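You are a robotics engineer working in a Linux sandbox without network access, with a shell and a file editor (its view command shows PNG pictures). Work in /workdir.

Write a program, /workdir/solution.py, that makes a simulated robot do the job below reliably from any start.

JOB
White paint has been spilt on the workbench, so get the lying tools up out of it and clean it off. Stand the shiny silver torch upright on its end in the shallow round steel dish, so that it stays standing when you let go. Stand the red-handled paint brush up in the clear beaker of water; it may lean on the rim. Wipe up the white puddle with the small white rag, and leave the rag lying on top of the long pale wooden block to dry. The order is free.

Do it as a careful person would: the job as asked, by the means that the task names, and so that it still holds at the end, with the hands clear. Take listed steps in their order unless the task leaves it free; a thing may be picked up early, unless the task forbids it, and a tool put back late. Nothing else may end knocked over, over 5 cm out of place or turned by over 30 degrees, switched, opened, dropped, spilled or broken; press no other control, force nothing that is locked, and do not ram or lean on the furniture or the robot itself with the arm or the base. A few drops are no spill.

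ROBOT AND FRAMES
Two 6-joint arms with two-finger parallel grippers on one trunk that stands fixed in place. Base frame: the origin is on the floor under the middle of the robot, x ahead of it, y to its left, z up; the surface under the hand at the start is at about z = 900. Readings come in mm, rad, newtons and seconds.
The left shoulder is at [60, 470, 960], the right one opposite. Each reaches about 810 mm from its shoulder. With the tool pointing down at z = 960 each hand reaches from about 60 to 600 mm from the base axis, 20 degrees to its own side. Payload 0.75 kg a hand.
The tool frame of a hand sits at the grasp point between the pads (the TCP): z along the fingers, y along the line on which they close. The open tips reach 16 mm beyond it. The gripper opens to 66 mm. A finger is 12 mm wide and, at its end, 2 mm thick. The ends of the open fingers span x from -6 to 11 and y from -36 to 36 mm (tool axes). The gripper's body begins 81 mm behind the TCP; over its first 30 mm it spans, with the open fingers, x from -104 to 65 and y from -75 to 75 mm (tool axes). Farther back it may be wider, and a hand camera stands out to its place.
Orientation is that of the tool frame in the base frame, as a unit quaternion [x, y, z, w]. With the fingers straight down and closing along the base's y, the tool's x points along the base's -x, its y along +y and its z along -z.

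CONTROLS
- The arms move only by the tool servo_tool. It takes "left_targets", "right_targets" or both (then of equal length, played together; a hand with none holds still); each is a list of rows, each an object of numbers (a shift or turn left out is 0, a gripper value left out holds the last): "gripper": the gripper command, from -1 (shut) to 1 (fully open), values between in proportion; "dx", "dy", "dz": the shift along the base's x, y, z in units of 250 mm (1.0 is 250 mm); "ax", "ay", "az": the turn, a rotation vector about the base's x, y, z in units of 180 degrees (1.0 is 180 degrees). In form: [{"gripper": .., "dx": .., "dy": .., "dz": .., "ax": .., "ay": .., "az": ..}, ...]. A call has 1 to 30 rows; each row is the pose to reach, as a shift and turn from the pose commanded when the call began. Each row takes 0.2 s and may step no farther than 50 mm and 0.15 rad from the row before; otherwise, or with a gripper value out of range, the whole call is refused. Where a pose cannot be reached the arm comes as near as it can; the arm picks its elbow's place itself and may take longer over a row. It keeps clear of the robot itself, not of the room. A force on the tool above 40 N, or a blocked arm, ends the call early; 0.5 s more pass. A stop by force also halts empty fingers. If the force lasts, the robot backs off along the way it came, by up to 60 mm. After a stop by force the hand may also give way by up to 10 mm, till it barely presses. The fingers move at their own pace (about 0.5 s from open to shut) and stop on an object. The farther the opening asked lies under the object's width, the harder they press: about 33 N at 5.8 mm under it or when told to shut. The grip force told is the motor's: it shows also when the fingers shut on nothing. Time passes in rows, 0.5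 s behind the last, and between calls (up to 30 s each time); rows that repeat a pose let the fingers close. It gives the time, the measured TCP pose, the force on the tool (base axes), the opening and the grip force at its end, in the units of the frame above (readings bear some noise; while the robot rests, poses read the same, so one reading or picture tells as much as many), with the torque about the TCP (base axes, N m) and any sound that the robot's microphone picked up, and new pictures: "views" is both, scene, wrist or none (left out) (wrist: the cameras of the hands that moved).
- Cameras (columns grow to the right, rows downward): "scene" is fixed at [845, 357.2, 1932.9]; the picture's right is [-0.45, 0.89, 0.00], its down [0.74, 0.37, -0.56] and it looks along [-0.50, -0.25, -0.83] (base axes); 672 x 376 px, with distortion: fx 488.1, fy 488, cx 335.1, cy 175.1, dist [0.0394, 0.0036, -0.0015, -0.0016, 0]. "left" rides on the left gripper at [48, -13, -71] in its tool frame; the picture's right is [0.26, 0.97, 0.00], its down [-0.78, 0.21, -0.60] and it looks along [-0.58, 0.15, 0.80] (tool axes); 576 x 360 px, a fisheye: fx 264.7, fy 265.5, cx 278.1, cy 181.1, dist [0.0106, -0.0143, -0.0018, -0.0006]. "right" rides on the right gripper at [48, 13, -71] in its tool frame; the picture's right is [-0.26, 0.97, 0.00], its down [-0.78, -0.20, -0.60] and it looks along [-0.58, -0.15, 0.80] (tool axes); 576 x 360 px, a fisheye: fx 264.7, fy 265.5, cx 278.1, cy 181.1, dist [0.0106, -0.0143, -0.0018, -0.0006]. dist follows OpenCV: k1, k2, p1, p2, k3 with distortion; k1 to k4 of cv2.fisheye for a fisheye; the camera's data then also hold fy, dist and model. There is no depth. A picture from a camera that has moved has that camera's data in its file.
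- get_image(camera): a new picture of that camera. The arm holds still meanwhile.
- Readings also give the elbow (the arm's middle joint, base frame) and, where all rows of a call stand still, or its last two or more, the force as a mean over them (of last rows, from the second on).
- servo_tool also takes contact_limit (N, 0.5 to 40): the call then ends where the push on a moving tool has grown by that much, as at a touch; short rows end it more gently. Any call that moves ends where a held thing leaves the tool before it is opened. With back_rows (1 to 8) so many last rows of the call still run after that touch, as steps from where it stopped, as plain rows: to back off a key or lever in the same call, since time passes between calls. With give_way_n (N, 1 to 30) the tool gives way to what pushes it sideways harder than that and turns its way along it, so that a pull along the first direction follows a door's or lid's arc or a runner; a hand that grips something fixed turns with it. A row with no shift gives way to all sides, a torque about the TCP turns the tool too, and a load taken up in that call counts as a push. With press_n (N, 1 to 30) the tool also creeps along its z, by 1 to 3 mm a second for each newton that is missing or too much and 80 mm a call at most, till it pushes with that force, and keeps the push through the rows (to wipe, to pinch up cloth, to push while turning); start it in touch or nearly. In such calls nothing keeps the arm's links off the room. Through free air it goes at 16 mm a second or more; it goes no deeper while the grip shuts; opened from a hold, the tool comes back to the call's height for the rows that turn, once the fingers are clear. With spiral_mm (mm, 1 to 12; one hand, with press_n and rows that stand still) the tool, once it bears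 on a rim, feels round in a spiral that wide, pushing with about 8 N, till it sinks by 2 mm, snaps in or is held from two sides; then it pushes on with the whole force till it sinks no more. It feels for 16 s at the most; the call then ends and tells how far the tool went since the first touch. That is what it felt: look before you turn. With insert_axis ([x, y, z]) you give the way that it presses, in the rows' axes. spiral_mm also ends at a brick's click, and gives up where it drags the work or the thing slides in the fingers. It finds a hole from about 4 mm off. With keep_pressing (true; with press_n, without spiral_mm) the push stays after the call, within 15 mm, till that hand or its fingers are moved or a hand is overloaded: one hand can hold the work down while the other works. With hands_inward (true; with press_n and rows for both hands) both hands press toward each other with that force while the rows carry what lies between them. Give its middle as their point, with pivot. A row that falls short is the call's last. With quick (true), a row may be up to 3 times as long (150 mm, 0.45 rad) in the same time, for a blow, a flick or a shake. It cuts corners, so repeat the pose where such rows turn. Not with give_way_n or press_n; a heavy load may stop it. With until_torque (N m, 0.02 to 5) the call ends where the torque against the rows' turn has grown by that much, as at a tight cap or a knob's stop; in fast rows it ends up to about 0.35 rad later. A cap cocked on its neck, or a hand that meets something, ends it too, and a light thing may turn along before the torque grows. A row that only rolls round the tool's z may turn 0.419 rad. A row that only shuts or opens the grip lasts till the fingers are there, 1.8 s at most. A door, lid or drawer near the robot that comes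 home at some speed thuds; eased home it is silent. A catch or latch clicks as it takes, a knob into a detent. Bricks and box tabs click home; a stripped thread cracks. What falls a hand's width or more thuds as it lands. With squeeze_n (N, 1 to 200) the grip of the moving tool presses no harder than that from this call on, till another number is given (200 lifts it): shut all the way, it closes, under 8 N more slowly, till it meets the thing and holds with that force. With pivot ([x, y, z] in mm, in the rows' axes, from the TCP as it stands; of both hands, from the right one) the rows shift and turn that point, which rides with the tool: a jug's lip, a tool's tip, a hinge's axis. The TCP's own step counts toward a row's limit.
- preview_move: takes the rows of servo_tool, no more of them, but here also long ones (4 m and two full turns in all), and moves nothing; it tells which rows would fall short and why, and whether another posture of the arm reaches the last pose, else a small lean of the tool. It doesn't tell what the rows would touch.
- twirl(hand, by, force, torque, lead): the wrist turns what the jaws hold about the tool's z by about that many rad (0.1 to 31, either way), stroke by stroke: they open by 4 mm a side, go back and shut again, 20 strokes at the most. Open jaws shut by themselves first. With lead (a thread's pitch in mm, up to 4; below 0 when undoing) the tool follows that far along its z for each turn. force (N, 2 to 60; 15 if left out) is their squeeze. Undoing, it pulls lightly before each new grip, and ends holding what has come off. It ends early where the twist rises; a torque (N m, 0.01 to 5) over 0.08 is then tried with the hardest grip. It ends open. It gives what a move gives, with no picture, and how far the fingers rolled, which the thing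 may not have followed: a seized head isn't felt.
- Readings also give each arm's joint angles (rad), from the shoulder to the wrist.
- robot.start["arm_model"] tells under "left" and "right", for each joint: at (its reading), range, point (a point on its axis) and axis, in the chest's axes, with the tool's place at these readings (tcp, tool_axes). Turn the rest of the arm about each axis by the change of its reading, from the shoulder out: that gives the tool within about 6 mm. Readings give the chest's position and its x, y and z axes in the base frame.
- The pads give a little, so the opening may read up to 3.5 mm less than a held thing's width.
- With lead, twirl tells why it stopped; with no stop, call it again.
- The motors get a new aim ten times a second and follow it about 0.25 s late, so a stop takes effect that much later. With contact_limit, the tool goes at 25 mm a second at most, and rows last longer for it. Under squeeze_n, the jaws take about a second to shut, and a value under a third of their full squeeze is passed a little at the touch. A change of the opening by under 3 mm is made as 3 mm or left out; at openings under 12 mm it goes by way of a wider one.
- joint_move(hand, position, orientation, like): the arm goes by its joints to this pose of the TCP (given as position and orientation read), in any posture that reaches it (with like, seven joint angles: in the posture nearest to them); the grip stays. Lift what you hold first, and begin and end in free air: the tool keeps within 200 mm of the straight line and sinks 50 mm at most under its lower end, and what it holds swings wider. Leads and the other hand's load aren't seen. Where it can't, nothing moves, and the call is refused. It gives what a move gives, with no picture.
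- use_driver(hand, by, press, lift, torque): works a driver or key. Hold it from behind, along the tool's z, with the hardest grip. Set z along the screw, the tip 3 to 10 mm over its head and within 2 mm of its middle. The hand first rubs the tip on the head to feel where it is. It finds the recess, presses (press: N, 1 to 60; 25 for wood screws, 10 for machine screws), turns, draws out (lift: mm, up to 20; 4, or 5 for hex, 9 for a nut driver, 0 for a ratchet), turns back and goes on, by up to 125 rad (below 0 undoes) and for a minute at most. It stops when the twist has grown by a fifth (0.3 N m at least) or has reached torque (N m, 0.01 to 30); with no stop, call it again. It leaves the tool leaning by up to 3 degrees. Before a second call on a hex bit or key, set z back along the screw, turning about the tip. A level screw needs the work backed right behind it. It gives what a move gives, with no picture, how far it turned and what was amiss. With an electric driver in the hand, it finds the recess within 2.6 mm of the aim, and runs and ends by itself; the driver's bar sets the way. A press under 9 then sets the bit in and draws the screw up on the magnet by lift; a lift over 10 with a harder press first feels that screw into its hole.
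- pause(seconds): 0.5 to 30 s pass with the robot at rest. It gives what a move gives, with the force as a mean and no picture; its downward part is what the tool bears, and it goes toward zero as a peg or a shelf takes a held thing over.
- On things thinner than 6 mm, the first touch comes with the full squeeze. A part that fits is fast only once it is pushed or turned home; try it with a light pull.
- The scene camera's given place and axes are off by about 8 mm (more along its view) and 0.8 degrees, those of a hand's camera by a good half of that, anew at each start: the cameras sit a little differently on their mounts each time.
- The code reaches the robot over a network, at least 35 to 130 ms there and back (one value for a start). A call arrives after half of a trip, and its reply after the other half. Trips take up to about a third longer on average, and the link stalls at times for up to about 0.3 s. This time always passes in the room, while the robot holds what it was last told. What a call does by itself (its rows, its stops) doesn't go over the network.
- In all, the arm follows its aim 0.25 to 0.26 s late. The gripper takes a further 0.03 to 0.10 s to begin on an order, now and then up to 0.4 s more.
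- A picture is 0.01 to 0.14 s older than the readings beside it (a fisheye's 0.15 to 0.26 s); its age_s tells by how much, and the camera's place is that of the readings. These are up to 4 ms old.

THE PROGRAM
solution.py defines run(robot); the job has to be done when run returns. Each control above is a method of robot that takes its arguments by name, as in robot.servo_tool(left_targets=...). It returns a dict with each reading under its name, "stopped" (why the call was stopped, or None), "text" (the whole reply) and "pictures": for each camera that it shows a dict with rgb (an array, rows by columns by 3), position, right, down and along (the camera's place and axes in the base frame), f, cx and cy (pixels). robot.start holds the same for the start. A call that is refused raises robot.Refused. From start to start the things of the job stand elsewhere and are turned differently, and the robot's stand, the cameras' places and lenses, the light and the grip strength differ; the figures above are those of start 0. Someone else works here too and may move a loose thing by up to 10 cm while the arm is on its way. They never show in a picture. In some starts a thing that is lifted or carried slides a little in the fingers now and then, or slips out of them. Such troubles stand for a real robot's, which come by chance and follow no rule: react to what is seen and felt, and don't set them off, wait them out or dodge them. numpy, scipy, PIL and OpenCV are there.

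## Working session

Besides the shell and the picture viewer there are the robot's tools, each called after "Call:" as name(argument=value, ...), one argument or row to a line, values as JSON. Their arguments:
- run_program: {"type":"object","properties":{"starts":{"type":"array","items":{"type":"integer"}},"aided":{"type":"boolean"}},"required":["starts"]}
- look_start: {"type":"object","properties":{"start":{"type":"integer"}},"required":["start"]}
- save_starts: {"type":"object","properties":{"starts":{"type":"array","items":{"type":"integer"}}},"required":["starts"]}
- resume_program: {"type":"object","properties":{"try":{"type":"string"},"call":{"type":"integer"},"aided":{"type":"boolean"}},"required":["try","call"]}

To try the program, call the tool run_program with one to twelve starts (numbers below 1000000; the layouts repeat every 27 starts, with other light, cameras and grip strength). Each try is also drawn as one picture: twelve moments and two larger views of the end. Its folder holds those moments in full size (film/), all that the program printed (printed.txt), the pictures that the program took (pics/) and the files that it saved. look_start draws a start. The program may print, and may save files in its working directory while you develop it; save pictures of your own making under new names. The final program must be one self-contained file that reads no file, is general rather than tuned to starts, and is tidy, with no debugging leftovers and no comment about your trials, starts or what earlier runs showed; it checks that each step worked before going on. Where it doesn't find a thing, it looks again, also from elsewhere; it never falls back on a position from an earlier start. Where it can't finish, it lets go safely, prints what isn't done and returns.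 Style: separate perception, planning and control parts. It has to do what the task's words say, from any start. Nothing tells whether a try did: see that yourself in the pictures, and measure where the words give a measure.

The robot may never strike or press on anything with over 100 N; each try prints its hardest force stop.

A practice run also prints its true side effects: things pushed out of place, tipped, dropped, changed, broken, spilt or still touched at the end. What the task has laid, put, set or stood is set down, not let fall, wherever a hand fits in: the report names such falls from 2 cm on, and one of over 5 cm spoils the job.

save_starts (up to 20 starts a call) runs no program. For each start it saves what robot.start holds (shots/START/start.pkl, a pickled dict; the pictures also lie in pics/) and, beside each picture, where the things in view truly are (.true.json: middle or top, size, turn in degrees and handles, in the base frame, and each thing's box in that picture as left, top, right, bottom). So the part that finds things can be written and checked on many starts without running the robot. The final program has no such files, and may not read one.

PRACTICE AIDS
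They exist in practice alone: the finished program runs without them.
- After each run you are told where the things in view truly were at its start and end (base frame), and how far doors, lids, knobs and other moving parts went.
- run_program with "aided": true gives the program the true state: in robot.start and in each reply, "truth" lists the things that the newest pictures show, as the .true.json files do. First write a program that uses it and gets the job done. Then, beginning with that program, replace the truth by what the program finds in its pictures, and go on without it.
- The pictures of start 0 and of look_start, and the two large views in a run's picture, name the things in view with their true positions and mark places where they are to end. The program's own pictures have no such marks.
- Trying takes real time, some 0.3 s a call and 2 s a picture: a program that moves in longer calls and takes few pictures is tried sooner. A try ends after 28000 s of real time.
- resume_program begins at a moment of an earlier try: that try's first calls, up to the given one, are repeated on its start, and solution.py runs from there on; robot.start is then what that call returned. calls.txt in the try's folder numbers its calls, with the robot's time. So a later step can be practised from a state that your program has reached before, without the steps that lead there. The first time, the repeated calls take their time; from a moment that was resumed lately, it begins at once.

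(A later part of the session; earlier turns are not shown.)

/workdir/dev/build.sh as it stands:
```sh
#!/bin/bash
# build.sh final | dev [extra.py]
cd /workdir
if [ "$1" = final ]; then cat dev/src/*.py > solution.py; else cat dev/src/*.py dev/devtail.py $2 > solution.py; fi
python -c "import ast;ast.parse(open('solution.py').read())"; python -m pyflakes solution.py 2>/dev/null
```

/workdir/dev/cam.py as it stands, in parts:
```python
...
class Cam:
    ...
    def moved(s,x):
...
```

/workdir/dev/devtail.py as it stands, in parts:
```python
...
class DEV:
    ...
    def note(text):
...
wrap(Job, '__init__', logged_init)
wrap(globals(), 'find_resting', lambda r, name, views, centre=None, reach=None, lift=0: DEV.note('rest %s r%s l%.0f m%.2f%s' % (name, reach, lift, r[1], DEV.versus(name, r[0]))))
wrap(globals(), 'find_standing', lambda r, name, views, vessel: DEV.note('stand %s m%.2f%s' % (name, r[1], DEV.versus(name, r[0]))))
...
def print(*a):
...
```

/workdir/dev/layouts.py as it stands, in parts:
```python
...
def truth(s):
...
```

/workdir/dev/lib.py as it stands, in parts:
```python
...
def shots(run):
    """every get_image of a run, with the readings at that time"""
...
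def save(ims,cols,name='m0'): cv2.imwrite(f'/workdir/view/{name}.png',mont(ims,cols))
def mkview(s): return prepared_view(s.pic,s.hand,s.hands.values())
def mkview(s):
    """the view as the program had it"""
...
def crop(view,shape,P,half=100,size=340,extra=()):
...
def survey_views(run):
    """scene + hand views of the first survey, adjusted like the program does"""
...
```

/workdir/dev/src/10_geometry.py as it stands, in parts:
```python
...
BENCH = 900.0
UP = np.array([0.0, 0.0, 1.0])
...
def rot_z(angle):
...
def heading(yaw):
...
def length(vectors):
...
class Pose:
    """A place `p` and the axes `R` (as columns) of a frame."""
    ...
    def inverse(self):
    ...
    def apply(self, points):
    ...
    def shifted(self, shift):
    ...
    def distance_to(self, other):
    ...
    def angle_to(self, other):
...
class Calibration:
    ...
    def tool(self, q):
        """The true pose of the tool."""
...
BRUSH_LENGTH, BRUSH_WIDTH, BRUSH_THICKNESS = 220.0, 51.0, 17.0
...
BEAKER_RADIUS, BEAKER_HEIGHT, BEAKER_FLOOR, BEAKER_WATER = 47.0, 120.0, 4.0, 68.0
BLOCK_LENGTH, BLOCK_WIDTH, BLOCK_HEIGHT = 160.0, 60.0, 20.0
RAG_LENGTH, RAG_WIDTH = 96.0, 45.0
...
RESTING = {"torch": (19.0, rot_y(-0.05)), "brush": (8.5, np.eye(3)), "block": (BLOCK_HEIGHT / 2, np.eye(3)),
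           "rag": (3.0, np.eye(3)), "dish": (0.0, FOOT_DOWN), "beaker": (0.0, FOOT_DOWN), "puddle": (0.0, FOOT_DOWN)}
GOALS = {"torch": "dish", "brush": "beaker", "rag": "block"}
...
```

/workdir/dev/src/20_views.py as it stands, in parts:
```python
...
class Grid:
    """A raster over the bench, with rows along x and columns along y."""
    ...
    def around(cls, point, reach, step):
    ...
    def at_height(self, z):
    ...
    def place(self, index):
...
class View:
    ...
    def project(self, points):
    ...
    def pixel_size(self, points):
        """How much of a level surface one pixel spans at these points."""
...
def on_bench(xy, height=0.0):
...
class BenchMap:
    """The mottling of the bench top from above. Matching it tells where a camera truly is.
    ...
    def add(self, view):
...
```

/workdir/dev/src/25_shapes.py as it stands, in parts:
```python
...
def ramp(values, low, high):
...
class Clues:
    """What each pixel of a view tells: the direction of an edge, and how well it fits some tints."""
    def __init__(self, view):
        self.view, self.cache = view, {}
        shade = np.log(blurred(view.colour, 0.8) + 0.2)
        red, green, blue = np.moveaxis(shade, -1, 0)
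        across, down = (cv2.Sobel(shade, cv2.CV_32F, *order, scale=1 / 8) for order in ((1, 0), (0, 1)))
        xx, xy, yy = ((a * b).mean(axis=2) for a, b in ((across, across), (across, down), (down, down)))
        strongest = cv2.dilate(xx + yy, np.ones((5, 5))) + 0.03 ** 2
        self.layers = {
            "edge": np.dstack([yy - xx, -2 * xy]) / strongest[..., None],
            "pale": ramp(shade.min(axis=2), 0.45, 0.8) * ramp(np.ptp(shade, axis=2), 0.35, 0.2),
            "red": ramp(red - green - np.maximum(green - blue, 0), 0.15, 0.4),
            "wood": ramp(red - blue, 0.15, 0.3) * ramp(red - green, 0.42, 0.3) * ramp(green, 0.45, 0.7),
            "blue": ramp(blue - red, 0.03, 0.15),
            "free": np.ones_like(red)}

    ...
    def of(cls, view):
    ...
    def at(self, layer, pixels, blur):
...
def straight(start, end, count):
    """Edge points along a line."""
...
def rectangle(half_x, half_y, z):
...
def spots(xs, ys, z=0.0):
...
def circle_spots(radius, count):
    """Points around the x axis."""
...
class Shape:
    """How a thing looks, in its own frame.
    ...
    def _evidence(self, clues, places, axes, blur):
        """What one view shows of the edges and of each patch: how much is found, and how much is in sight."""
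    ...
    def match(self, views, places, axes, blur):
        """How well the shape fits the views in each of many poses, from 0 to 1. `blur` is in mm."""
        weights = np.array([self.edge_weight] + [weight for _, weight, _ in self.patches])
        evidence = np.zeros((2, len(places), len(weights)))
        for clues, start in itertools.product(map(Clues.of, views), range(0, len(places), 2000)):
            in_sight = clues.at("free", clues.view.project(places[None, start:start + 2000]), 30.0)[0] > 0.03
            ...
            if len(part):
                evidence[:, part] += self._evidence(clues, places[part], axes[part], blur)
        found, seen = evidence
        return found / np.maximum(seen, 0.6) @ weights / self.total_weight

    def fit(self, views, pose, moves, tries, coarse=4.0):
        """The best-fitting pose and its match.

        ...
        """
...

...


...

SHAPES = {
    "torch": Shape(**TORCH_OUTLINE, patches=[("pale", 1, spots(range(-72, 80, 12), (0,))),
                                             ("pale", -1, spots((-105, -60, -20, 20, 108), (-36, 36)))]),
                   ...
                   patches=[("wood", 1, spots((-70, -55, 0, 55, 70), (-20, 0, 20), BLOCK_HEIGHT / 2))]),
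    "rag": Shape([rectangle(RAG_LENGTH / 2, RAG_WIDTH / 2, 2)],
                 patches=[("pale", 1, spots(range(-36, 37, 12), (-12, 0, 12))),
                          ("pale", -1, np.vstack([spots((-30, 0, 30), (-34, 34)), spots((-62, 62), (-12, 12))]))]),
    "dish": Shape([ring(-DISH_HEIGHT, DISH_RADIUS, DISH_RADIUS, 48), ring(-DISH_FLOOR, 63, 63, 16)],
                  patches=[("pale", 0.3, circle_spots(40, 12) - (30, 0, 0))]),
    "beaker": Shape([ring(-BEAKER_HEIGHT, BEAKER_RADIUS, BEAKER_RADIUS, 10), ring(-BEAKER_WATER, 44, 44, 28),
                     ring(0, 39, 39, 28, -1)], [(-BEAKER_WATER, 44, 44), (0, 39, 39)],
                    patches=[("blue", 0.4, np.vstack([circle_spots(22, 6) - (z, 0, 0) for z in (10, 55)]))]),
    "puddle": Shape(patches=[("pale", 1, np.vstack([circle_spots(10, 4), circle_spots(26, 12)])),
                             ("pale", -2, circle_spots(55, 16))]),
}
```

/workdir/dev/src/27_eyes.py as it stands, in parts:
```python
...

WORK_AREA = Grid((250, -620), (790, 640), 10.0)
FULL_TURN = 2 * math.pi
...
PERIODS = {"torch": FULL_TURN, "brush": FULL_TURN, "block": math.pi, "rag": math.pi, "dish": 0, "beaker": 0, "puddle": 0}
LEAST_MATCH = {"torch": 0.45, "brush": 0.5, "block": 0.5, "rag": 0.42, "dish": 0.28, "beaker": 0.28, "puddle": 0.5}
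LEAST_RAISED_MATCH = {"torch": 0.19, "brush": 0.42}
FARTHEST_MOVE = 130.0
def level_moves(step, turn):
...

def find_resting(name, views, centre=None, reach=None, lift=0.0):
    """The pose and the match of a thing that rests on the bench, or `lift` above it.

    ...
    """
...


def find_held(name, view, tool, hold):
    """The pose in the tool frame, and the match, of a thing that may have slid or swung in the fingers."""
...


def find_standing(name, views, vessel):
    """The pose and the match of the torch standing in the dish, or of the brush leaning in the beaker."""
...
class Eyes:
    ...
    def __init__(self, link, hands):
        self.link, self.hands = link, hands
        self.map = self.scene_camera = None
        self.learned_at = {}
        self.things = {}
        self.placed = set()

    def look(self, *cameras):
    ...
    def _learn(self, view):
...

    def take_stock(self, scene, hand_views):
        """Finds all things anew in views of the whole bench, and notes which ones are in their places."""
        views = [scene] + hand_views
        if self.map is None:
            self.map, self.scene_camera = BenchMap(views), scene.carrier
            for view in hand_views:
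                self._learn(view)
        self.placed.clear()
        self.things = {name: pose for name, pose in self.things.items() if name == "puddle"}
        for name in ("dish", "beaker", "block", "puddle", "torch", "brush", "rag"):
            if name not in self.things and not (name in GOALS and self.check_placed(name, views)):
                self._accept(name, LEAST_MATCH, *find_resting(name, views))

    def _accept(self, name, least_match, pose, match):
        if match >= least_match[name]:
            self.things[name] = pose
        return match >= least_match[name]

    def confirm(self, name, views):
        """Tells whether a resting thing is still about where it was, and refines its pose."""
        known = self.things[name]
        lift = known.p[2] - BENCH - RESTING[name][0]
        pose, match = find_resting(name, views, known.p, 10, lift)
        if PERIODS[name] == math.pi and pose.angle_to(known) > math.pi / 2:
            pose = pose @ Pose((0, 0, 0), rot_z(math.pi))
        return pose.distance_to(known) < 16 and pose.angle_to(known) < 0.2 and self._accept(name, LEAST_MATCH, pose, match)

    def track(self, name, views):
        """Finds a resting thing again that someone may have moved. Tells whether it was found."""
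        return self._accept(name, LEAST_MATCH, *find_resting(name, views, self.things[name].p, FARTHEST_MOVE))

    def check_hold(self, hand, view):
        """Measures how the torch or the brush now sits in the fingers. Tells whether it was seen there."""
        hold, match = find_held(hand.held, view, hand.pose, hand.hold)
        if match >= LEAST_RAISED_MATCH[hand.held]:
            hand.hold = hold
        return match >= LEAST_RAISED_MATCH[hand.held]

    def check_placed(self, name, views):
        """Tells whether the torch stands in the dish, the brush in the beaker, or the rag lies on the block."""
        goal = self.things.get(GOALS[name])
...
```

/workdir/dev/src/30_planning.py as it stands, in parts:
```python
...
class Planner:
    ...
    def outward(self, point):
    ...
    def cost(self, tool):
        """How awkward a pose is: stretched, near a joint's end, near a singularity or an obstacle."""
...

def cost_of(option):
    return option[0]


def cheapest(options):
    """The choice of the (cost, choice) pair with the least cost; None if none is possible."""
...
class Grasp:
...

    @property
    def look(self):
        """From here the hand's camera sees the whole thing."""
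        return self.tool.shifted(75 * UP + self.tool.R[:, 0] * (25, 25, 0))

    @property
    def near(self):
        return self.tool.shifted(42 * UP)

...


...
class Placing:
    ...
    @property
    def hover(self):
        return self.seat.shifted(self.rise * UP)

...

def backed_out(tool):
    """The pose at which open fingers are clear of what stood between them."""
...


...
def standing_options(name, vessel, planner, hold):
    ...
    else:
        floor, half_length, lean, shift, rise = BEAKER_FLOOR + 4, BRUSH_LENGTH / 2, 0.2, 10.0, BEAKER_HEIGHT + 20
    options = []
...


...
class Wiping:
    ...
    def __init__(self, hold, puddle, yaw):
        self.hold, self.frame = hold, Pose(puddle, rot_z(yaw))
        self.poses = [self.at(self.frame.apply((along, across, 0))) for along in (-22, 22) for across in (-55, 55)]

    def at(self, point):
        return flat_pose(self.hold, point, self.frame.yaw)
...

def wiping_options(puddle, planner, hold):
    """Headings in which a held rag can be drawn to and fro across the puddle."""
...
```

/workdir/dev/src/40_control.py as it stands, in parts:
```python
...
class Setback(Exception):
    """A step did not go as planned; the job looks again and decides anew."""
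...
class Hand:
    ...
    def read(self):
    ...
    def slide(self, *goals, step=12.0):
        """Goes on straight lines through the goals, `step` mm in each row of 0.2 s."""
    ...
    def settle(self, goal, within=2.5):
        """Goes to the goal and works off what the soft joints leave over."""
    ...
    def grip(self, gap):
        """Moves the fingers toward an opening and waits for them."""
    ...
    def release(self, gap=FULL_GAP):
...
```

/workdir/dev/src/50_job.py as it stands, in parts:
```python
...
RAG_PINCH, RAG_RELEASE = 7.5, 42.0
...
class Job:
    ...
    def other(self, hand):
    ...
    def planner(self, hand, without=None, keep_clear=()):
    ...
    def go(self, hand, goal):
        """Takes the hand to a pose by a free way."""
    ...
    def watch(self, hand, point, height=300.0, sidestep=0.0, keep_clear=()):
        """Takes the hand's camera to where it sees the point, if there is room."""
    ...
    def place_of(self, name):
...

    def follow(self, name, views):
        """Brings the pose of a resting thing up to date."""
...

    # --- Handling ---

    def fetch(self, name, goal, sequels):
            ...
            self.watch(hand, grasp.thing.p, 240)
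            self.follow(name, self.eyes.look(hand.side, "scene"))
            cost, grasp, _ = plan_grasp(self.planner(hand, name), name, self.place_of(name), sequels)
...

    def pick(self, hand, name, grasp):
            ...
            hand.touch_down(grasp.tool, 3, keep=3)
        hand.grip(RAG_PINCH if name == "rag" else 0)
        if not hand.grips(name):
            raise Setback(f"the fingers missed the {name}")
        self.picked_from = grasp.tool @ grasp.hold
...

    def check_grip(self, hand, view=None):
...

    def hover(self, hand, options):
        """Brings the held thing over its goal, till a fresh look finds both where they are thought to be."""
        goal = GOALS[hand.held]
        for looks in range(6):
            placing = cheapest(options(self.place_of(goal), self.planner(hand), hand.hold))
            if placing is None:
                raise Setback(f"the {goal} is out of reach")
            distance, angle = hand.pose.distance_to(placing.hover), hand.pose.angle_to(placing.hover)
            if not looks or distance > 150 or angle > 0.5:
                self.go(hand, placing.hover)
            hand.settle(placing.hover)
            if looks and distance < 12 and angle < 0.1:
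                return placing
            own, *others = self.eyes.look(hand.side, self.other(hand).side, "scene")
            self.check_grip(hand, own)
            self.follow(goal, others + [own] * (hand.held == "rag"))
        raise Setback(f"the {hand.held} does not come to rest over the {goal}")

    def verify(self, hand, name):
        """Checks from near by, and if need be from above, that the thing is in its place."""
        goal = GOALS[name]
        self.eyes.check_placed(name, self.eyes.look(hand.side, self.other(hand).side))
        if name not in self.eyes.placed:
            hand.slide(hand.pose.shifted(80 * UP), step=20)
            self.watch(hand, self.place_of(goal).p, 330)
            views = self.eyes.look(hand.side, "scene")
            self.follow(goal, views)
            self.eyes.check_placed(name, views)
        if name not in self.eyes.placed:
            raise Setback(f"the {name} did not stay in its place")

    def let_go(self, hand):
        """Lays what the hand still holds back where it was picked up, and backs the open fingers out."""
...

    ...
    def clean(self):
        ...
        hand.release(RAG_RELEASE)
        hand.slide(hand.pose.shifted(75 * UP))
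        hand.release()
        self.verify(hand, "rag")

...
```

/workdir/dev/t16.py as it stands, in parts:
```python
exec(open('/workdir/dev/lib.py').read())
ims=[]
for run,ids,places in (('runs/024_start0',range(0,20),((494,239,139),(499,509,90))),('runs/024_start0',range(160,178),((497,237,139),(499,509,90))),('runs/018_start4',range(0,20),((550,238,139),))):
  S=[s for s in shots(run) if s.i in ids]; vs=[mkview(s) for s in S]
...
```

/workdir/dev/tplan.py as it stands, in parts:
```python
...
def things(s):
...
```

View /workdir/view/m0.png

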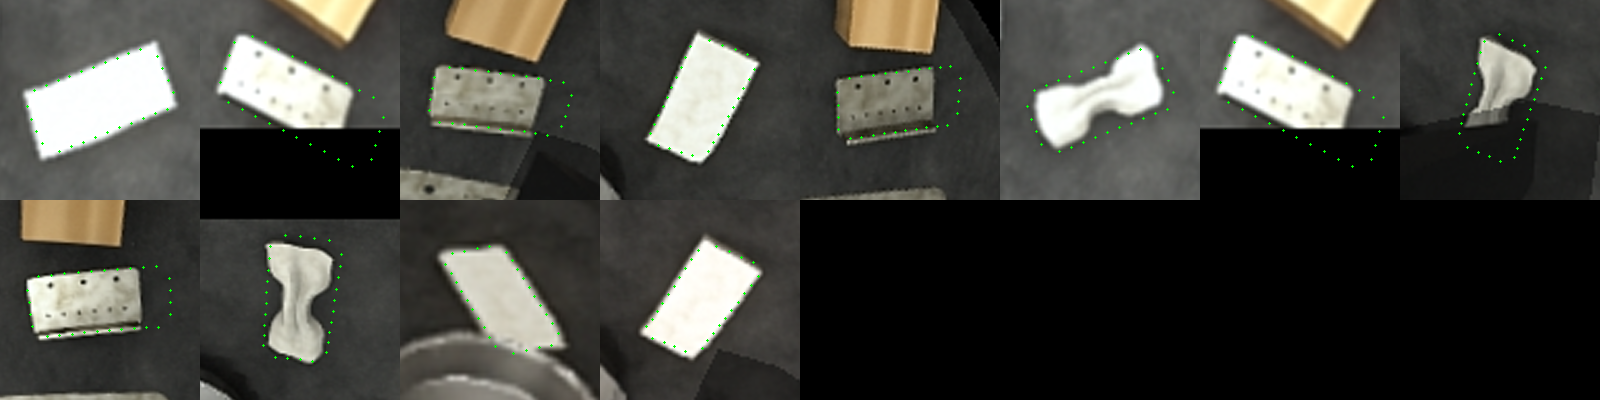

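```bash
cd /workdir && python - <<'E'
p='dev/src/25_shapes.py'; s=open(p).read()
s=s.replace('''        strongest = cv2.dilate(xx + yy, np.ones((5, 5))) + 0.03 ** 2
        self.layers = {
            "edge": np.dstack([yy - xx, -2 * xy]) / strongest[..., None],
            "pale": ramp(shade.min(axis=2), 0.45, 0.8) * ramp(np.ptp(shade, axis=2), 0.35, 0.2),
''','''        strongest = cv2.dilate(xx + yy, np.ones((5, 5)))
        pale = ramp(shade.min(axis=2), 0.45, 0.8) * ramp(np.ptp(shade, axis=2), 0.35, 0.2)
        self.layers = {
            "edge": np.dstack([yy - xx, -2 * xy]) / (strongest[..., None] + 0.03 ** 2),
            "pale": pale,
            "plain": pale * ramp(np.sqrt(strongest), 0.04, 0.015),
''')
s=s.replace('''                evidence[:, part] += self._evidence(clues, places[part], axes[part], blur)
''','''                trust = np.minimum(1, 2.6 / clues.view.pixel_size(places[part])) ** 4
                evidence[:, part] += trust[:, None] * self._evidence(clues, places[part], axes[part], blur)
''')
old=s[s.index('    "rag": Shape('):s.index('    "dish": Shape(')]
new='''    "rag": Shape([rectangle(RAG_LENGTH / 2, RAG_WIDTH / 2, 2)],
                 patches=[("pale", 0.5, spots((-43, 43), (-16, 0, 16))), ("plain", 0.8, spots(range(-32, 33, 8), (-8, 0, 8))),
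                          ("pale", -1, AROUND_RAG)]),
    "used rag": Shape(patches=[("pale", 1, np.vstack([spots((-36, -26, 26, 36), (-10, 0, 10)), spots((-13, 0, 13), (0,))])),
                               ("pale", -1, AROUND_RAG), ("pale", -0.3, spots((-50, 0, 50), (-26, 26)))]),
'''
s=s.replace(old,new)
s=s.replace('''
SHAPES = {''','''AROUND_RAG = np.vstack([spots((-30, 0, 30), (-34, 34)), spots((-60, 60), (-12, 12))])

SHAPES = {''')
open(p,'w').write(s)

p='dev/src/27_eyes.py'; s=open(p).read()
s=s.replace("WORK_AREA = Grid((250, -620), (790, 640), 10.0)","WORK_AREA = Grid((250, -570), (730, 610), 10.0)")
old=s[s.index('def find_resting('):s.index('def find_held(')]
new='''def find_resting(name, shape, views, area, lift=0.0, avoid=()):
    """The pose and the match of a thing that rests within an area, on the bench or `lift` above it."""
    height, axes = RESTING[name]
    places = area.at_height(BENCH + height + lift)
    tint = sum(Clues.of(view).at(shape.patches[0][0], view.project(places), 2.0) for view in views)
    for point in avoid:
        tint[length(places - point) < 45] = -1
    places = places[tint >= (min(0.4, tint.max()) if PERIODS[name] else 0)]
    turns = range(max(1, round(PERIODS[name] / 0.15)))
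    tries = np.array([(x / area.step, y / area.step, turn) for x, y, _ in places for turn in turns])
    moves = level_moves(area.step, 0.15 * bool(PERIODS[name]))
    return shape.fit(views, Pose(on_bench((0, 0), height + lift), axes), moves, tries)


'''
s=s.replace(old,new)
old=s[s.index('    def take_stock('):]
new='''    def take_stock(self, scene, hand_views):
        """Finds all things anew in views of the whole bench, and notes which ones are in their places."""
        views = [scene] + hand_views
        if self.map is None:
            self.map, self.scene_camera, self.first_views = BenchMap(views), scene.carrier, views
            for view in hand_views:
                self._learn(view)
        for name, goal in GOALS.items():
            if not (name in self.placed and self.check_placed(name, views)):
                if not (self.confirm(goal, views) or self.search(goal, views)):
                    self.things.pop(goal, None)
                if not (self.check_placed(name, views) or self.search(name, views)):
                    self.things.pop(name, None)
        if "puddle" not in self.things:
            self.search("puddle", views)

    def search(self, name, views, area=WORK_AREA, lift=0.0):
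        """Seeks a resting thing, passing over look-alikes that were there from the start. Tells whether it was found."""
        shape, look_alikes = self.shapes[name], []
        for _ in range(4):
            pose, match = find_resting(name, shape, views, area, lift, look_alikes)
            if match < LEAST_MATCH[name]:
                break
            if (pose.distance_to(self.first_seen.setdefault(name, pose)) < 50
                    or match > shape.match(self.first_views, pose.p[None], pose.R[None], 2.0)[0] + 0.15):
                self.things[name] = pose
                return True
            look_alikes.append(pose.p)
        return False

    def confirm(self, name, views):
        """Tells whether a resting thing is still about where it was, and refines its pose."""
        known = self.things.get(name)
        if known is None:
            return False
        lift = known.p[2] - BENCH - RESTING[name][0]
        pose, match = find_resting(name, self.shapes[name], views, Grid.around(known.p, 10, 10.0), lift)
        if PERIODS[name] == math.pi and pose.angle_to(known) > math.pi / 2:
            pose = pose @ Pose((0, 0, 0), rot_z(math.pi))
        if match < LEAST_MATCH[name] or pose.distance_to(known) > 14 or pose.angle_to(known) > 0.25:
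            return False
        self.things[name] = pose
        return True

    def follow(self, name, views):
        """Brings up to date the pose of a resting thing that someone may have moved. Tells whether it was found."""
        return self.confirm(name, views) or self.search(name, views, Grid.around(self.things[name].p, FARTHEST_MOVE, 10.0))

    def check_hold(self, hand, view):
        """Measures how the torch or the brush now sits in the fingers. Tells whether it was seen there."""
        hold, match = find_held(hand.held, view, hand.pose, hand.hold)
        if match >= LEAST_RAISED_MATCH[hand.held]:
            hand.hold = hold
        return match >= LEAST_RAISED_MATCH[hand.held]

    def check_placed(self, name, views):
        """Tells whether the torch stands in the dish, the brush in the beaker, or the rag lies on the block."""
        self.placed.discard(name)
        goal = self.things.get(GOALS[name])
        if goal is None or name not in self.handled:
            return False
        if name == "rag":
            if (self.search(name, views, Grid.around(goal.p, 50, 10.0), BLOCK_HEIGHT)
                    and (np.abs(goal.inverse().apply(self.things[name].p)[:2]) < (45, 18)).all()):
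                self.placed.add(name)
        else:
            pose, match = find_standing(name, views, goal)
            if match >= LEAST_RAISED_MATCH[name]:
                self.things[name] = pose
                self.placed.add(name)
        return name in self.placed

    def note_gripped(self, name):
        self.handled.add(name)
        if name == "rag":
            self.shapes[name] = SHAPES["used rag"]
'''
s=s.replace(old,new)
s=s.replace('''        self.map = self.scene_camera = None
        self.learned_at = {}
        self.things = {}
        self.placed = set()
''','''        self.map = self.scene_camera = self.first_views = None
        self.shapes = dict(SHAPES)
        self.learned_at, self.things, self.first_seen = {}, {}, {}
        self.handled, self.placed = set(), set()
''')
s=s.replace('"rag": 0.42','"rag": 0.45')
open(p,'w').write(s)

p='dev/src/30_planning.py'; s=open(p).read()
s=s.replace("BEAKER_FLOOR + 4, BRUSH_LENGTH / 2, 0.2, 10.0, BEAKER_HEIGHT + 20","BEAKER_FLOOR + 8, BRUSH_LENGTH / 2, 0.2, 10.0, BEAKER_HEIGHT + 15")
open(p,'w').write(s)

p='dev/src/50_job.py'; s=open(p).read()
old=s[s.index('    def follow(self'):s.index('    # --- Handling')]
new='''    def follow(self, name, *cameras):
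        if not self.eyes.follow(name, self.eyes.look(*cameras)):
            raise Setback(f"the {name} is no longer in sight")

'''
s=s.replace(old,new)
s=s.replace('self.follow(name, self.eyes.look(hand.side, "scene"))','self.follow(name, hand.side, "scene")')
s=s.replace('''        hand.grip(RAG_PINCH if name == "rag" else 0)
''','''        hand.grip(RAG_PINCH if name == "rag" else 0)
        self.eyes.note_gripped(name)
''')
old=s[s.index('    def hover(self'):s.index('    def let_go(')]
new='''    def hover(self, hand, options):
        """Brings the held thing over its goal, till a fresh look finds both where they are thought to be."""
        goal, watchers, stepped_aside = GOALS[hand.held], (self.other(hand).side, "scene"), False
        for looks in range(7):
            placing = cheapest(options(self.place_of(goal), self.planner(hand), hand.hold))
            if placing is None:
                raise Setback(f"the {goal} is out of reach")
            distance, angle = hand.pose.distance_to(placing.hover), hand.pose.angle_to(placing.hover)
            if not looks or distance > 60 or angle > 0.4:
                self.go(hand, placing.hover)
            hand.settle(placing.hover)
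            if looks and distance < 12 and angle < 0.1:
                return placing
            own, *others = self.eyes.look(hand.side, *watchers)
            self.check_grip(hand, own)
            if not self.eyes.follow(goal, others) and not stepped_aside:
                self.go(hand, self.planner(hand).aside(hand.pose))
                self.follow(goal, *watchers)
                stepped_aside = True
        raise Setback(f"the {hand.held} does not come to rest over the {goal}")

    def verify(self, hand, name):
        """Checks from near by, and if need be from above, that the thing is in its place."""
        if not self.eyes.check_placed(name, self.eyes.look(hand.side)):
            hand.slide(hand.pose.shifted(80 * UP), step=20)
            self.watch(hand, self.place_of(GOALS[name]).p, 330)
            if not self.eyes.check_placed(name, self.eyes.look(hand.side, self.other(hand).side, "scene")):
                raise Setback(f"the {name} did not stay in its place")

'''
s=s.replace(old,new)
open(p,'w').write(s)

p='dev/src/30_planning.py'; s=open(p).read()
s=s.replace('''

def cost_of(option):''','''
    def aside(self, tool):
        """A pose near the given one in which the hand does not hide what lies under it."""
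        tools = [tool.shifted(140 * heading(self.outward(tool.p) + turn) + 70 * UP) for turn in (math.pi, 2.0, -2.0)]
        return cheapest([(self.cost(tool), tool) for tool in tools])


def cost_of(option):''')
s=s.replace('''        self.poses = [self.at(self.frame.apply((along, across, 0))) for along in (-22, 22) for across in (-55, 55)]
''','''        self.poses = [self.at(self.frame.apply((along, across, 0))) for along in (-22, 22) for across in (-55, 55)]
        self.aside = self.at(self.frame.apply((-110, 0, 130)))
''')
old=s[s.index('    @property\n    def aside(self):'):s.index('def wiping_options')]
s=s.replace("\n"+old,"\n\n")
open(p,'w').write(s)
p='dev/devtail.py'; s=open(p).read()
s=s.replace("lambda r, name, views, centre=None, reach=None, lift=0: DEV.note('rest %s r%s l%.0f m%.2f%s' % (name, reach, lift,","lambda r, name, shape, views, area, lift=0, avoid=(): DEV.note('rest %s n%d l%.0f m%.2f%s' % (name, len(area.xy), lift,")
open(p,'w').write(s)
E
cat > dev/t17.py <<'E'
exec(open('/workdir/dev/lib.py').read())
def rep(name,shape,vs,area=WORK_AREA,lift=0):
    av=[]; o='%-8s'%name
    for k in range(2):
        P,m=find_resting(name,SHAPES[shape],vs,area,lift,av); av.append(P.p); o+=' %.2f%s y%.0f'%(m,P.p[:2].round(),math.degrees(P.yaw))
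    print(o)
for run in ('runs/024_start0','runs/018_start4'):
    S,vs=survey_views(run); print(run)
    for n in ('torch','brush','block','rag','dish','beaker','puddle'): rep(n,n,vs)
A=shots('runs/024_start0')
vs=[mkview(s) for s in A if 160<=s.i<=177]; rep('rag','used rag',vs)
A=shots('runs/018_start4')
for s in A:
    if 'check rag' in s.notes or s.notes=='away rag': print(s.cam,s.notes,s.truth['rag']['centre']); rep('rag','used rag',[mkview(s)],Grid.around(np.array((432,420)),50,10.),20)
E
python dev/t17.py; dev/build.sh dev
```

```text
runs/024_start0
torch    0.63[335.  98.] y-73 0.50[698. 147.] y93
brush    0.76[ 350. -241.] y171 0.46[ 432. -255.] y-9
block    0.79[373. 507.] y169 0.74[368. 507.] y-11
rag      0.79[494. 239.] y139 0.31[499. 509.] y88
dish     0.63[525.  90.] y0 0.63[525.  90.] y0
beaker   0.45[ 454. -104.] y0 0.35[ 707. -523.] y0
puddle   0.96[307. -55.] y0 0.79[504. 505.] y0
runs/018_start4
torch    0.73[366. 227.] y-85 0.73[366. 227.] y-85
brush    0.81[ 417. -412.] y88 0.48[ 414. -500.] y-91
block    0.85[443. 411.] y54 0.67[449. 419.] y54
rag      0.73[551. 237.] y139 0.30[378. -61.] y105
dish     0.61[591.  97.] y0 0.61[591.  97.] y0
beaker   0.49[524. -64.] y0 0.37[ 665. -530.] y0
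puddle   1.00[369. -52.] y0 0.70[516. -68.] y0
rag      1.00[497. 235.] y143 0.94[500. 499.] y94
left away rag [426.0, 430.0, 925.0]
rag      1.00[437. 419.] y52 1.00[436. 419.] y50
left watch check rag [426.0, 430.0, 925.0]
rag      1.00[432. 425.] y62 0.78[426. 380.] y110
scene check rag [426.0, 430.0, 925.0]
rag      0.16[430. 429.] y60 0.06[437. 469.] y103
```

```bash
cd /workdir && python - <<'E'
p='dev/src/25_shapes.py'; s=open(p).read()
s=s.replace('''            "plain": pale''','''            "cloth": ramp(shade.min(axis=2), 0.4, 0.7) * ramp(red - blue, 0.17, 0.1),
            "plain": pale''')
s=s.replace('''"blue": ramp(blue - red, 0.03, 0.15),''','''"water": ramp(blue - red, 0.03, 0.15) * ramp(blue - red, 0.45, 0.3),''').replace('("blue", 0.4','("water", 0.4')
old=s[s.index('    "used rag": Shape('):s.index('    "dish": Shape(')]
new='''    "used rag": Shape([straight((x * 22, y * 21, 2), (x * 44, y * 21, 2), 3) for x in (-1, 1) for y in (-1, 1)]
                      + [straight((x, -20, 2), (x, 20, 2), 4) for x in (-45, 45)], edge_weight=0.5,
                      patches=[("cloth", 1, np.vstack([spots((-36, -26, 26, 36), (-10, 0, 10)), spots((-13, 0, 13), (0,))])),
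                               ("cloth", -1, AROUND_RAG)]),
'''
s=s.replace(old,new)
s=s.replace('''[("pale", 1, np.vstack([circle_spots(10, 4), circle_spots(26, 12)])),
                             ("pale", -2''','''[("pale", 1, circle_spots(28, 16)), ("plain", 0.5, circle_spots(16, 8)),
                             ("pale", -2''')
open(p,'w').write(s)
E
python dev/t17.py; dev/build.sh dev
```

```text
runs/024_start0
torch    0.63[335.  98.] y-73 0.50[698. 147.] y93
brush    0.76[ 350. -241.] y171 0.46[ 432. -255.] y-9
block    0.79[373. 507.] y169 0.74[368. 507.] y-11
rag      0.79[494. 239.] y139 0.31[499. 509.] y88
dish     0.63[525.  90.] y0 0.63[525.  90.] y0
beaker   0.45[ 454. -104.] y0 0.45[ 454. -104.] y0
puddle   0.89[311. -54.] y0 0.63[496. 239.] y0
runs/018_start4
torch    0.73[366. 227.] y-85 0.73[366. 227.] y-85
brush    0.81[ 417. -412.] y88 0.48[ 414. -500.] y-91
block    0.85[443. 411.] y54 0.67[449. 419.] y54
rag      0.73[551. 237.] y139 0.30[378. -61.] y105
dish     0.61[591.  97.] y0 0.61[591.  97.] y0
beaker   0.49[524. -64.] y0 0.32[267. 609.] y0
puddle   0.93[370. -53.] y0 0.55[552. 237.] y0
rag      0.83[498. 234.] y141 0.72[498. 499.] y90
left away rag [426.0, 430.0, 925.0]
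rag      0.80[438. 421.] y41 0.67[426. 418.] y57
left watch check rag [426.0, 430.0, 925.0]
rag      0.80[430. 426.] y58 0.59[427. 381.] y109
scene check rag [426.0, 430.0, 925.0]
rag      0.12[429. 428.] y60 0.06[468. 448.] y-4
```

```bash
cd /workdir && cat > dev/t18.py <<'E'
exec(open('/workdir/dev/lib.py').read())
A=shots('runs/018_start4'); ims=[]
for s in A:
    if 'check rag' in s.notes or s.notes=='away rag' or s.i<8:
        v=mkview(s); P=Pose((431,427,923),rot_z(1.03)); ims.append(crop(v,SHAPES['used rag'],P,110,260))
        v.rgb=np.dstack([Clues.of(v).layers[k] for k in ('wood','cloth','cloth')])*255; ims.append(crop(v,SHAPES['used rag'],P,110,260))
save(ims,6)
E
python dev/t18.py
```

```text
(no output)
```

View /workdir/view/m0.png

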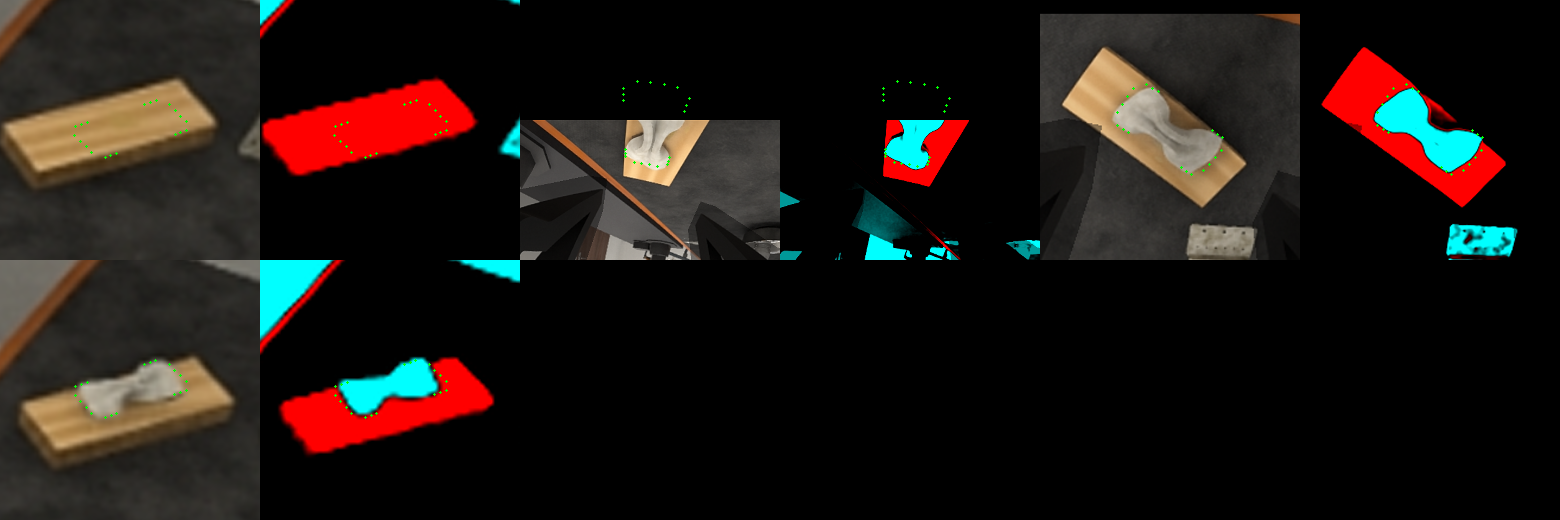

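```bash
cd /workdir && python - <<'E'
p='dev/src/25_shapes.py'; s=open(p).read()
old=s[s.index('        evidence = np.zeros((2, len(places), len(weights)))'):s.index('    def fit(')]
new='''        evidence, best_trust = np.zeros((2, len(places), len(weights))), np.full((len(places), 1), 1e-3)
        for clues, start in itertools.product(map(Clues.of, views), range(0, len(places), 2000)):
            in_sight = clues.at("free", clues.view.project(places[None, start:start + 2000]), 30.0)[0] > 0.03
            part = start + np.flatnonzero(in_sight)
            if len(part):
                trust = np.minimum(1, 2.6 / clues.view.pixel_size(places[part]))[:, None] ** 3
                shown = self._evidence(clues, places[part], axes[part], blur)
                evidence[:, part] += trust * shown
                best_trust[part] = np.maximum(best_trust[part], trust * np.minimum(1, 5 * shown[1].mean(axis=1))[:, None])
        found, seen = evidence
        return found / np.maximum(seen, 0.6 * best_trust) @ weights / self.total_weight

'''
s=s.replace(old,new); open(p,'w').write(s)
p='dev/src/30_planning.py'; s=open(p).read()
s=s.replace('''        """From here the hand's camera sees the whole thing."""
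        return self.tool.shifted(75 * UP + self.tool.R[:, 0] * (25, 25, 0))
''','''        return in_view_of(self.tool)
''').replace("return self.tool.shifted(42 * UP)","return self.tool @ Pose((5, 0, -45))")
s=s.replace('''def backed_out(tool):''','''def in_view_of(tool):
    """The pose from which the hand's camera sees all of what lay between the fingers."""
    return tool @ Pose((30, 0, -95))


def backed_out(tool):''')
open(p,'w').write(s)
p='dev/src/50_job.py'; s=open(p).read()
s=s.replace('''        hand.slide(hand.pose.shifted(75 * UP))
        hand.release()
''','''        hand.slide(hand.pose.shifted(25 * UP), in_view_of(hand.pose))
        hand.release()
''')
open(p,'w').write(s)
E
python dev/t17.py | tail -22; dev/build.sh dev
```

```text
torch    0.63[335.  98.] y-73 0.50[575. 477.] y80
brush    0.75[ 350. -241.] y171 0.47[ 432. -255.] y-9
block    0.79[373. 507.] y169 0.74[368. 507.] y-11
rag      0.79[494. 239.] y139 0.31[499. 509.] y88
dish     0.63[525.  90.] y0 0.63[525.  91.] y0
beaker   0.45[ 454. -104.] y0 0.45[ 454. -104.] y0
puddle   0.88[311. -54.] y0 0.63[496. 239.] y0
runs/018_start4
torch    0.72[366. 227.] y-85 0.60[367. 214.] y102
brush    0.81[ 417. -412.] y88 0.48[ 414. -500.] y-91
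block    0.85[443. 411.] y54 0.67[449. 419.] y54
rag      0.71[551. 237.] y139 0.30[377. -60.] y104
dish     0.60[591.  97.] y0 0.45[585.  96.] y0
beaker   0.49[524. -65.] y0 0.30[267. 609.] y0
puddle   0.93[370. -53.] y0 0.54[540. 245.] y0
rag      0.83[498. 234.] y141 0.72[498. 499.] y90
left away rag [426.0, 430.0, 925.0]
rag      0.80[438. 421.] y41 0.67[426. 418.] y57
left watch check rag [426.0, 430.0, 925.0]
rag      0.80[430. 426.] y58 0.59[427. 381.] y109
scene check rag [426.0, 430.0, 925.0]
rag      0.70[429. 428.] y59 0.36[468. 449.] y-5
```

Call:
run_program(
  starts=[2,4],
  aided=true,
)

```text
start 2: the program ran to its end; ended at 646 s after 390 calls; force stops 0; side effects: none; picture: runs/025_start2/film.png
truly, at the start (base frame, mm): torch middle [314.0, 272.0, 922.0], turned 82.0 degrees; steel parts dish middle [495.0, 85.0, 921.0], turned 176.0 degrees; paint brush middle [362.0, -384.0, 908.0], turned 130.0 degrees; water beaker middle [456.0, -91.0, 960.0], turned 92.0 degrees; white rag middle [495.0, 241.0, 903.0], its own corners [[442.0, 257.0, 903.0], [514.0, 193.0, 903.0], [547.0, 223.0, 903.0], [475.0, 287.0, 903.0]], 100% lying open; maple offcut middle [302.0, 467.0, 910.0], turned -59.0 degrees; sanding block middle [528.0, -539.0, 910.0], turned -42.0 degrees; inner neck holder bar middle [159.0, -807.0, 1020.0], turned to -0.0 degrees (shut 0.0, open 110.0); guitar neck middle [104.0, -771.0, 992.0], turned -21.0 degrees; black meter plug middle [597.0, -670.0, 967.0], turned -86.0 degrees; spare knob middle [622.0, -514.0, 912.0], turned -90.0 degrees; red meter plug middle [606.0, -688.0, 967.0], turned -86.0 degrees; high E guitar string middle [224.0, -824.0, 944.0]; B guitar string middle [200.0,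 -821.0, 941.0]; G guitar string middle [182.0, -815.0, 933.0]; D guitar string middle [177.0, -820.0, 930.0]
truly, at the end (base frame, mm): torch middle [488.0, 79.0, 996.0], turned -93.0 degrees; steel parts dish middle [495.0, 85.0, 921.0], turned 176.0 degrees; paint brush middle [481.0, -83.0, 1002.0], turned -163.0 degrees; water beaker middle [456.0, -91.0, 960.0], turned 92.0 degrees; white rag middle [293.0, 483.0, 926.0], its own corners [[249.0, 489.0, 923.0], [296.0, 448.0, 923.0], [335.0, 467.0, 923.0], [288.0, 510.0, 923.0]], 75% lying open; maple offcut middle [302.0, 467.0, 910.0], turned -59.0 degrees; old bridge plate middle [500.0, 500.0, 906.0], turned -90.0 degrees; sanding block middle [528.0, -539.0, 910.0], turned -42.0 degrees; inner neck holder bar middle [159.0, -807.0, 1020.0], turned to -0.0 degrees (shut 0.0, open 110.0); guitar neck middle [104.0, -771.0, 992.0], turned -21.0 degrees; dull control plate middle [590.0, 480.0, 901.0], turned -95.0 degrees; black meter plug middle [597.0, -670.0, 967.0], turned -86.0 degrees; high E guitar string middle [224.0, -824.0, 944.0]; B guitar string middle [200.0, -821.0, 941.0]
truly, parts that move: inner neck holder bar turns from 0 (shut) to 110 (open) degrees: -0 at the start, -0 to -0 on the way, -0 at the end; cleaner start key slides from 0 (shut) to 2 (open) mm: -0 at the start, -0 to -0 on the way, -0 at the end; cleaner lid turns from 0 (shut) to 105 (open) degrees: -0 at the start, -0 to -0 on the way, -0 at the end; buffing wheel turns from 0 (shut) to 360 (open) degrees: 0 at the start, 0 to 0 on the way, 0 at the end; buffer power key slides from 0 (shut) to 2 (open) mm: -0 at the start, -0 to -0 on the way, -0 at the end; multimeter dial turns from 0 (shut) to 180 (open) degrees: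 0 at the start, 0 to 0 on the way, 0 at the end; bit case lid turns from 0 (shut) to 115 (open) degrees: -0 at the start, -0 to -0 on the way, -0 at the end; kitchen scale tare button slides from 0 (shut) to 2 (open) mm: -0 at the start, -0 to -0 on the way, -0 at the end
Setback: the fingers missed the rag.
Setback: the rag is no longer in the fingers.
Setback: the rag is no longer in the fingers.
Setback: the thing slipped out of the fingers.

start 4: the program ran to its end; ended at 272 s after 208 calls; force stops 1, the hardest at 40 N; side effects: rag was laid on the spill, not wiped over it; picture: runs/025_start4/film.png
truly, at the start (base frame, mm): torch middle [360.0, 228.0, 922.0], turned -86.0 degrees; steel parts dish middle [587.0, 100.0, 921.0], turned 78.0 degrees; paint brush middle [410.0, -408.0, 908.0], turned 89.0 degrees; water beaker middle [519.0, -62.0, 960.0], turned 93.0 degrees; white rag middle [545.0, 241.0, 903.0], its own corners [[492.0, 257.0, 903.0], [564.0, 193.0, 903.0], [597.0, 223.0, 903.0], [525.0, 287.0, 903.0]], 100% lying open; maple offcut middle [437.0, 415.0, 910.0], turned 54.0 degrees; guitar neck middle [154.0, -771.0, 992.0], turned -21.0 degrees; inner neck holder bar middle [209.0, -807.0, 1020.0], turned to -0.0 degrees (shut 0.0, open 110.0); sanding block middle [578.0, -539.0, 910.0], turned -42.0 degrees; sixth tuning peg middle [-14.0, -662.0, 975.0], turned to 0.0 degrees (shut 0.0, open 360.0); high E guitar string middle [274.0, -824.0, 944.0]; B guitar string middle [250.0, -821.0, 941.0]; outer neck holder bar middle [45.0, -746.0, 980.0], turned to 0.6 degrees (shut 0.0, open 110.0); G guitar string middle [232.0, -815.0, 933.0]; D guitar string middle [227.0, -820.0, 930.0]; A guitar string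 middle [232.0, -833.0, 932.0]
truly, at the end (base frame, mm): torch middle [590.0, 95.0, 996.0], turned 7.0 degrees; steel parts dish middle [587.0, 100.0, 921.0], turned 78.0 degrees; paint brush middle [545.0, -55.0, 1002.0], turned -165.0 degrees; water beaker middle [519.0, -62.0, 960.0], turned 93.0 degrees; white rag middle [543.0, 241.0, 911.0], its own corners [[492.0, 257.0, 903.0], [571.0, 204.0, 903.0], [592.0, 226.0, 911.0], [526.0, 282.0, 903.0]], 83% lying open; maple offcut middle [437.0, 415.0, 910.0], turned 54.0 degrees; guitar neck middle [154.0, -771.0, 992.0], turned -21.0 degrees; inner neck holder bar middle [209.0, -807.0, 1020.0], turned to -0.0 degrees (shut 0.0, open 110.0); old bridge plate middle [550.0, 500.0, 906.0], turned -90.0 degrees; sixth tuning peg middle [-14.0, -662.0, 975.0], turned to 0.0 degrees (shut 0.0, open 360.0); outer neck holder bar middle [45.0, -746.0, 980.0], turned to 0.6 degrees (shut 0.0, open 110.0); sanding block middle [578.0, -539.0, 910.0], turned -42.0 degrees; high E guitar string middle [274.0, -824.0, 944.0]; B guitar string middle [250.0, -821.0, 941.0]; fifth tuning peg middle [-49.0, -651.0, 966.0], turned to 0.0 degrees (shut 0.0, open 360.0); G guitar string middle [232.0, -815.0, 933.0]
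truly, parts that move: inner neck holder bar turns from 0 (shut) to 110 (open) degrees: -0 at the start, -0 to -0 on the way, -0 at the end; sixth tuning peg turns from 0 (shut) to 360 (open) degrees: 0 at the start, 0 to 0 on the way, 0 at the end; outer neck holder bar turns from 0 (shut) to 110 (open) degrees: 0.6 at the start, 0.6 to 0.6 on the way, 0.6 at the end; fifth tuning peg turns from 0 (shut) to 360 (open) degrees: 0 at the start, 0 to 0 on the way, 0 at the end; cleaner start key slides from 0 (shut) to 2 (open) mm: -0 at the start, -0 to -0 on the way, -0 at the end; buffing wheel turns from 0 (shut) to 360 (open) degrees: 0 at the start, 0 to 0 on the way, 0 at the end; cleaner lid turns from 0 (shut) to 105 (open) degrees: -0 at the start, -0 to -0 on the way, -0 at the end; buffer power key slides from 0 (shut) to 2 (open) mm: -0 at the start, -0 to -0 on the way, -0 at the end
Setback: the thing slipped out of the fingers.
Setback: the rag was not found.
Setback: the rag was not found.
Setback: the rag was not found.
Setback: the rag was not found.
Not done: the puddle is not wiped, or the rag not on the block.
```

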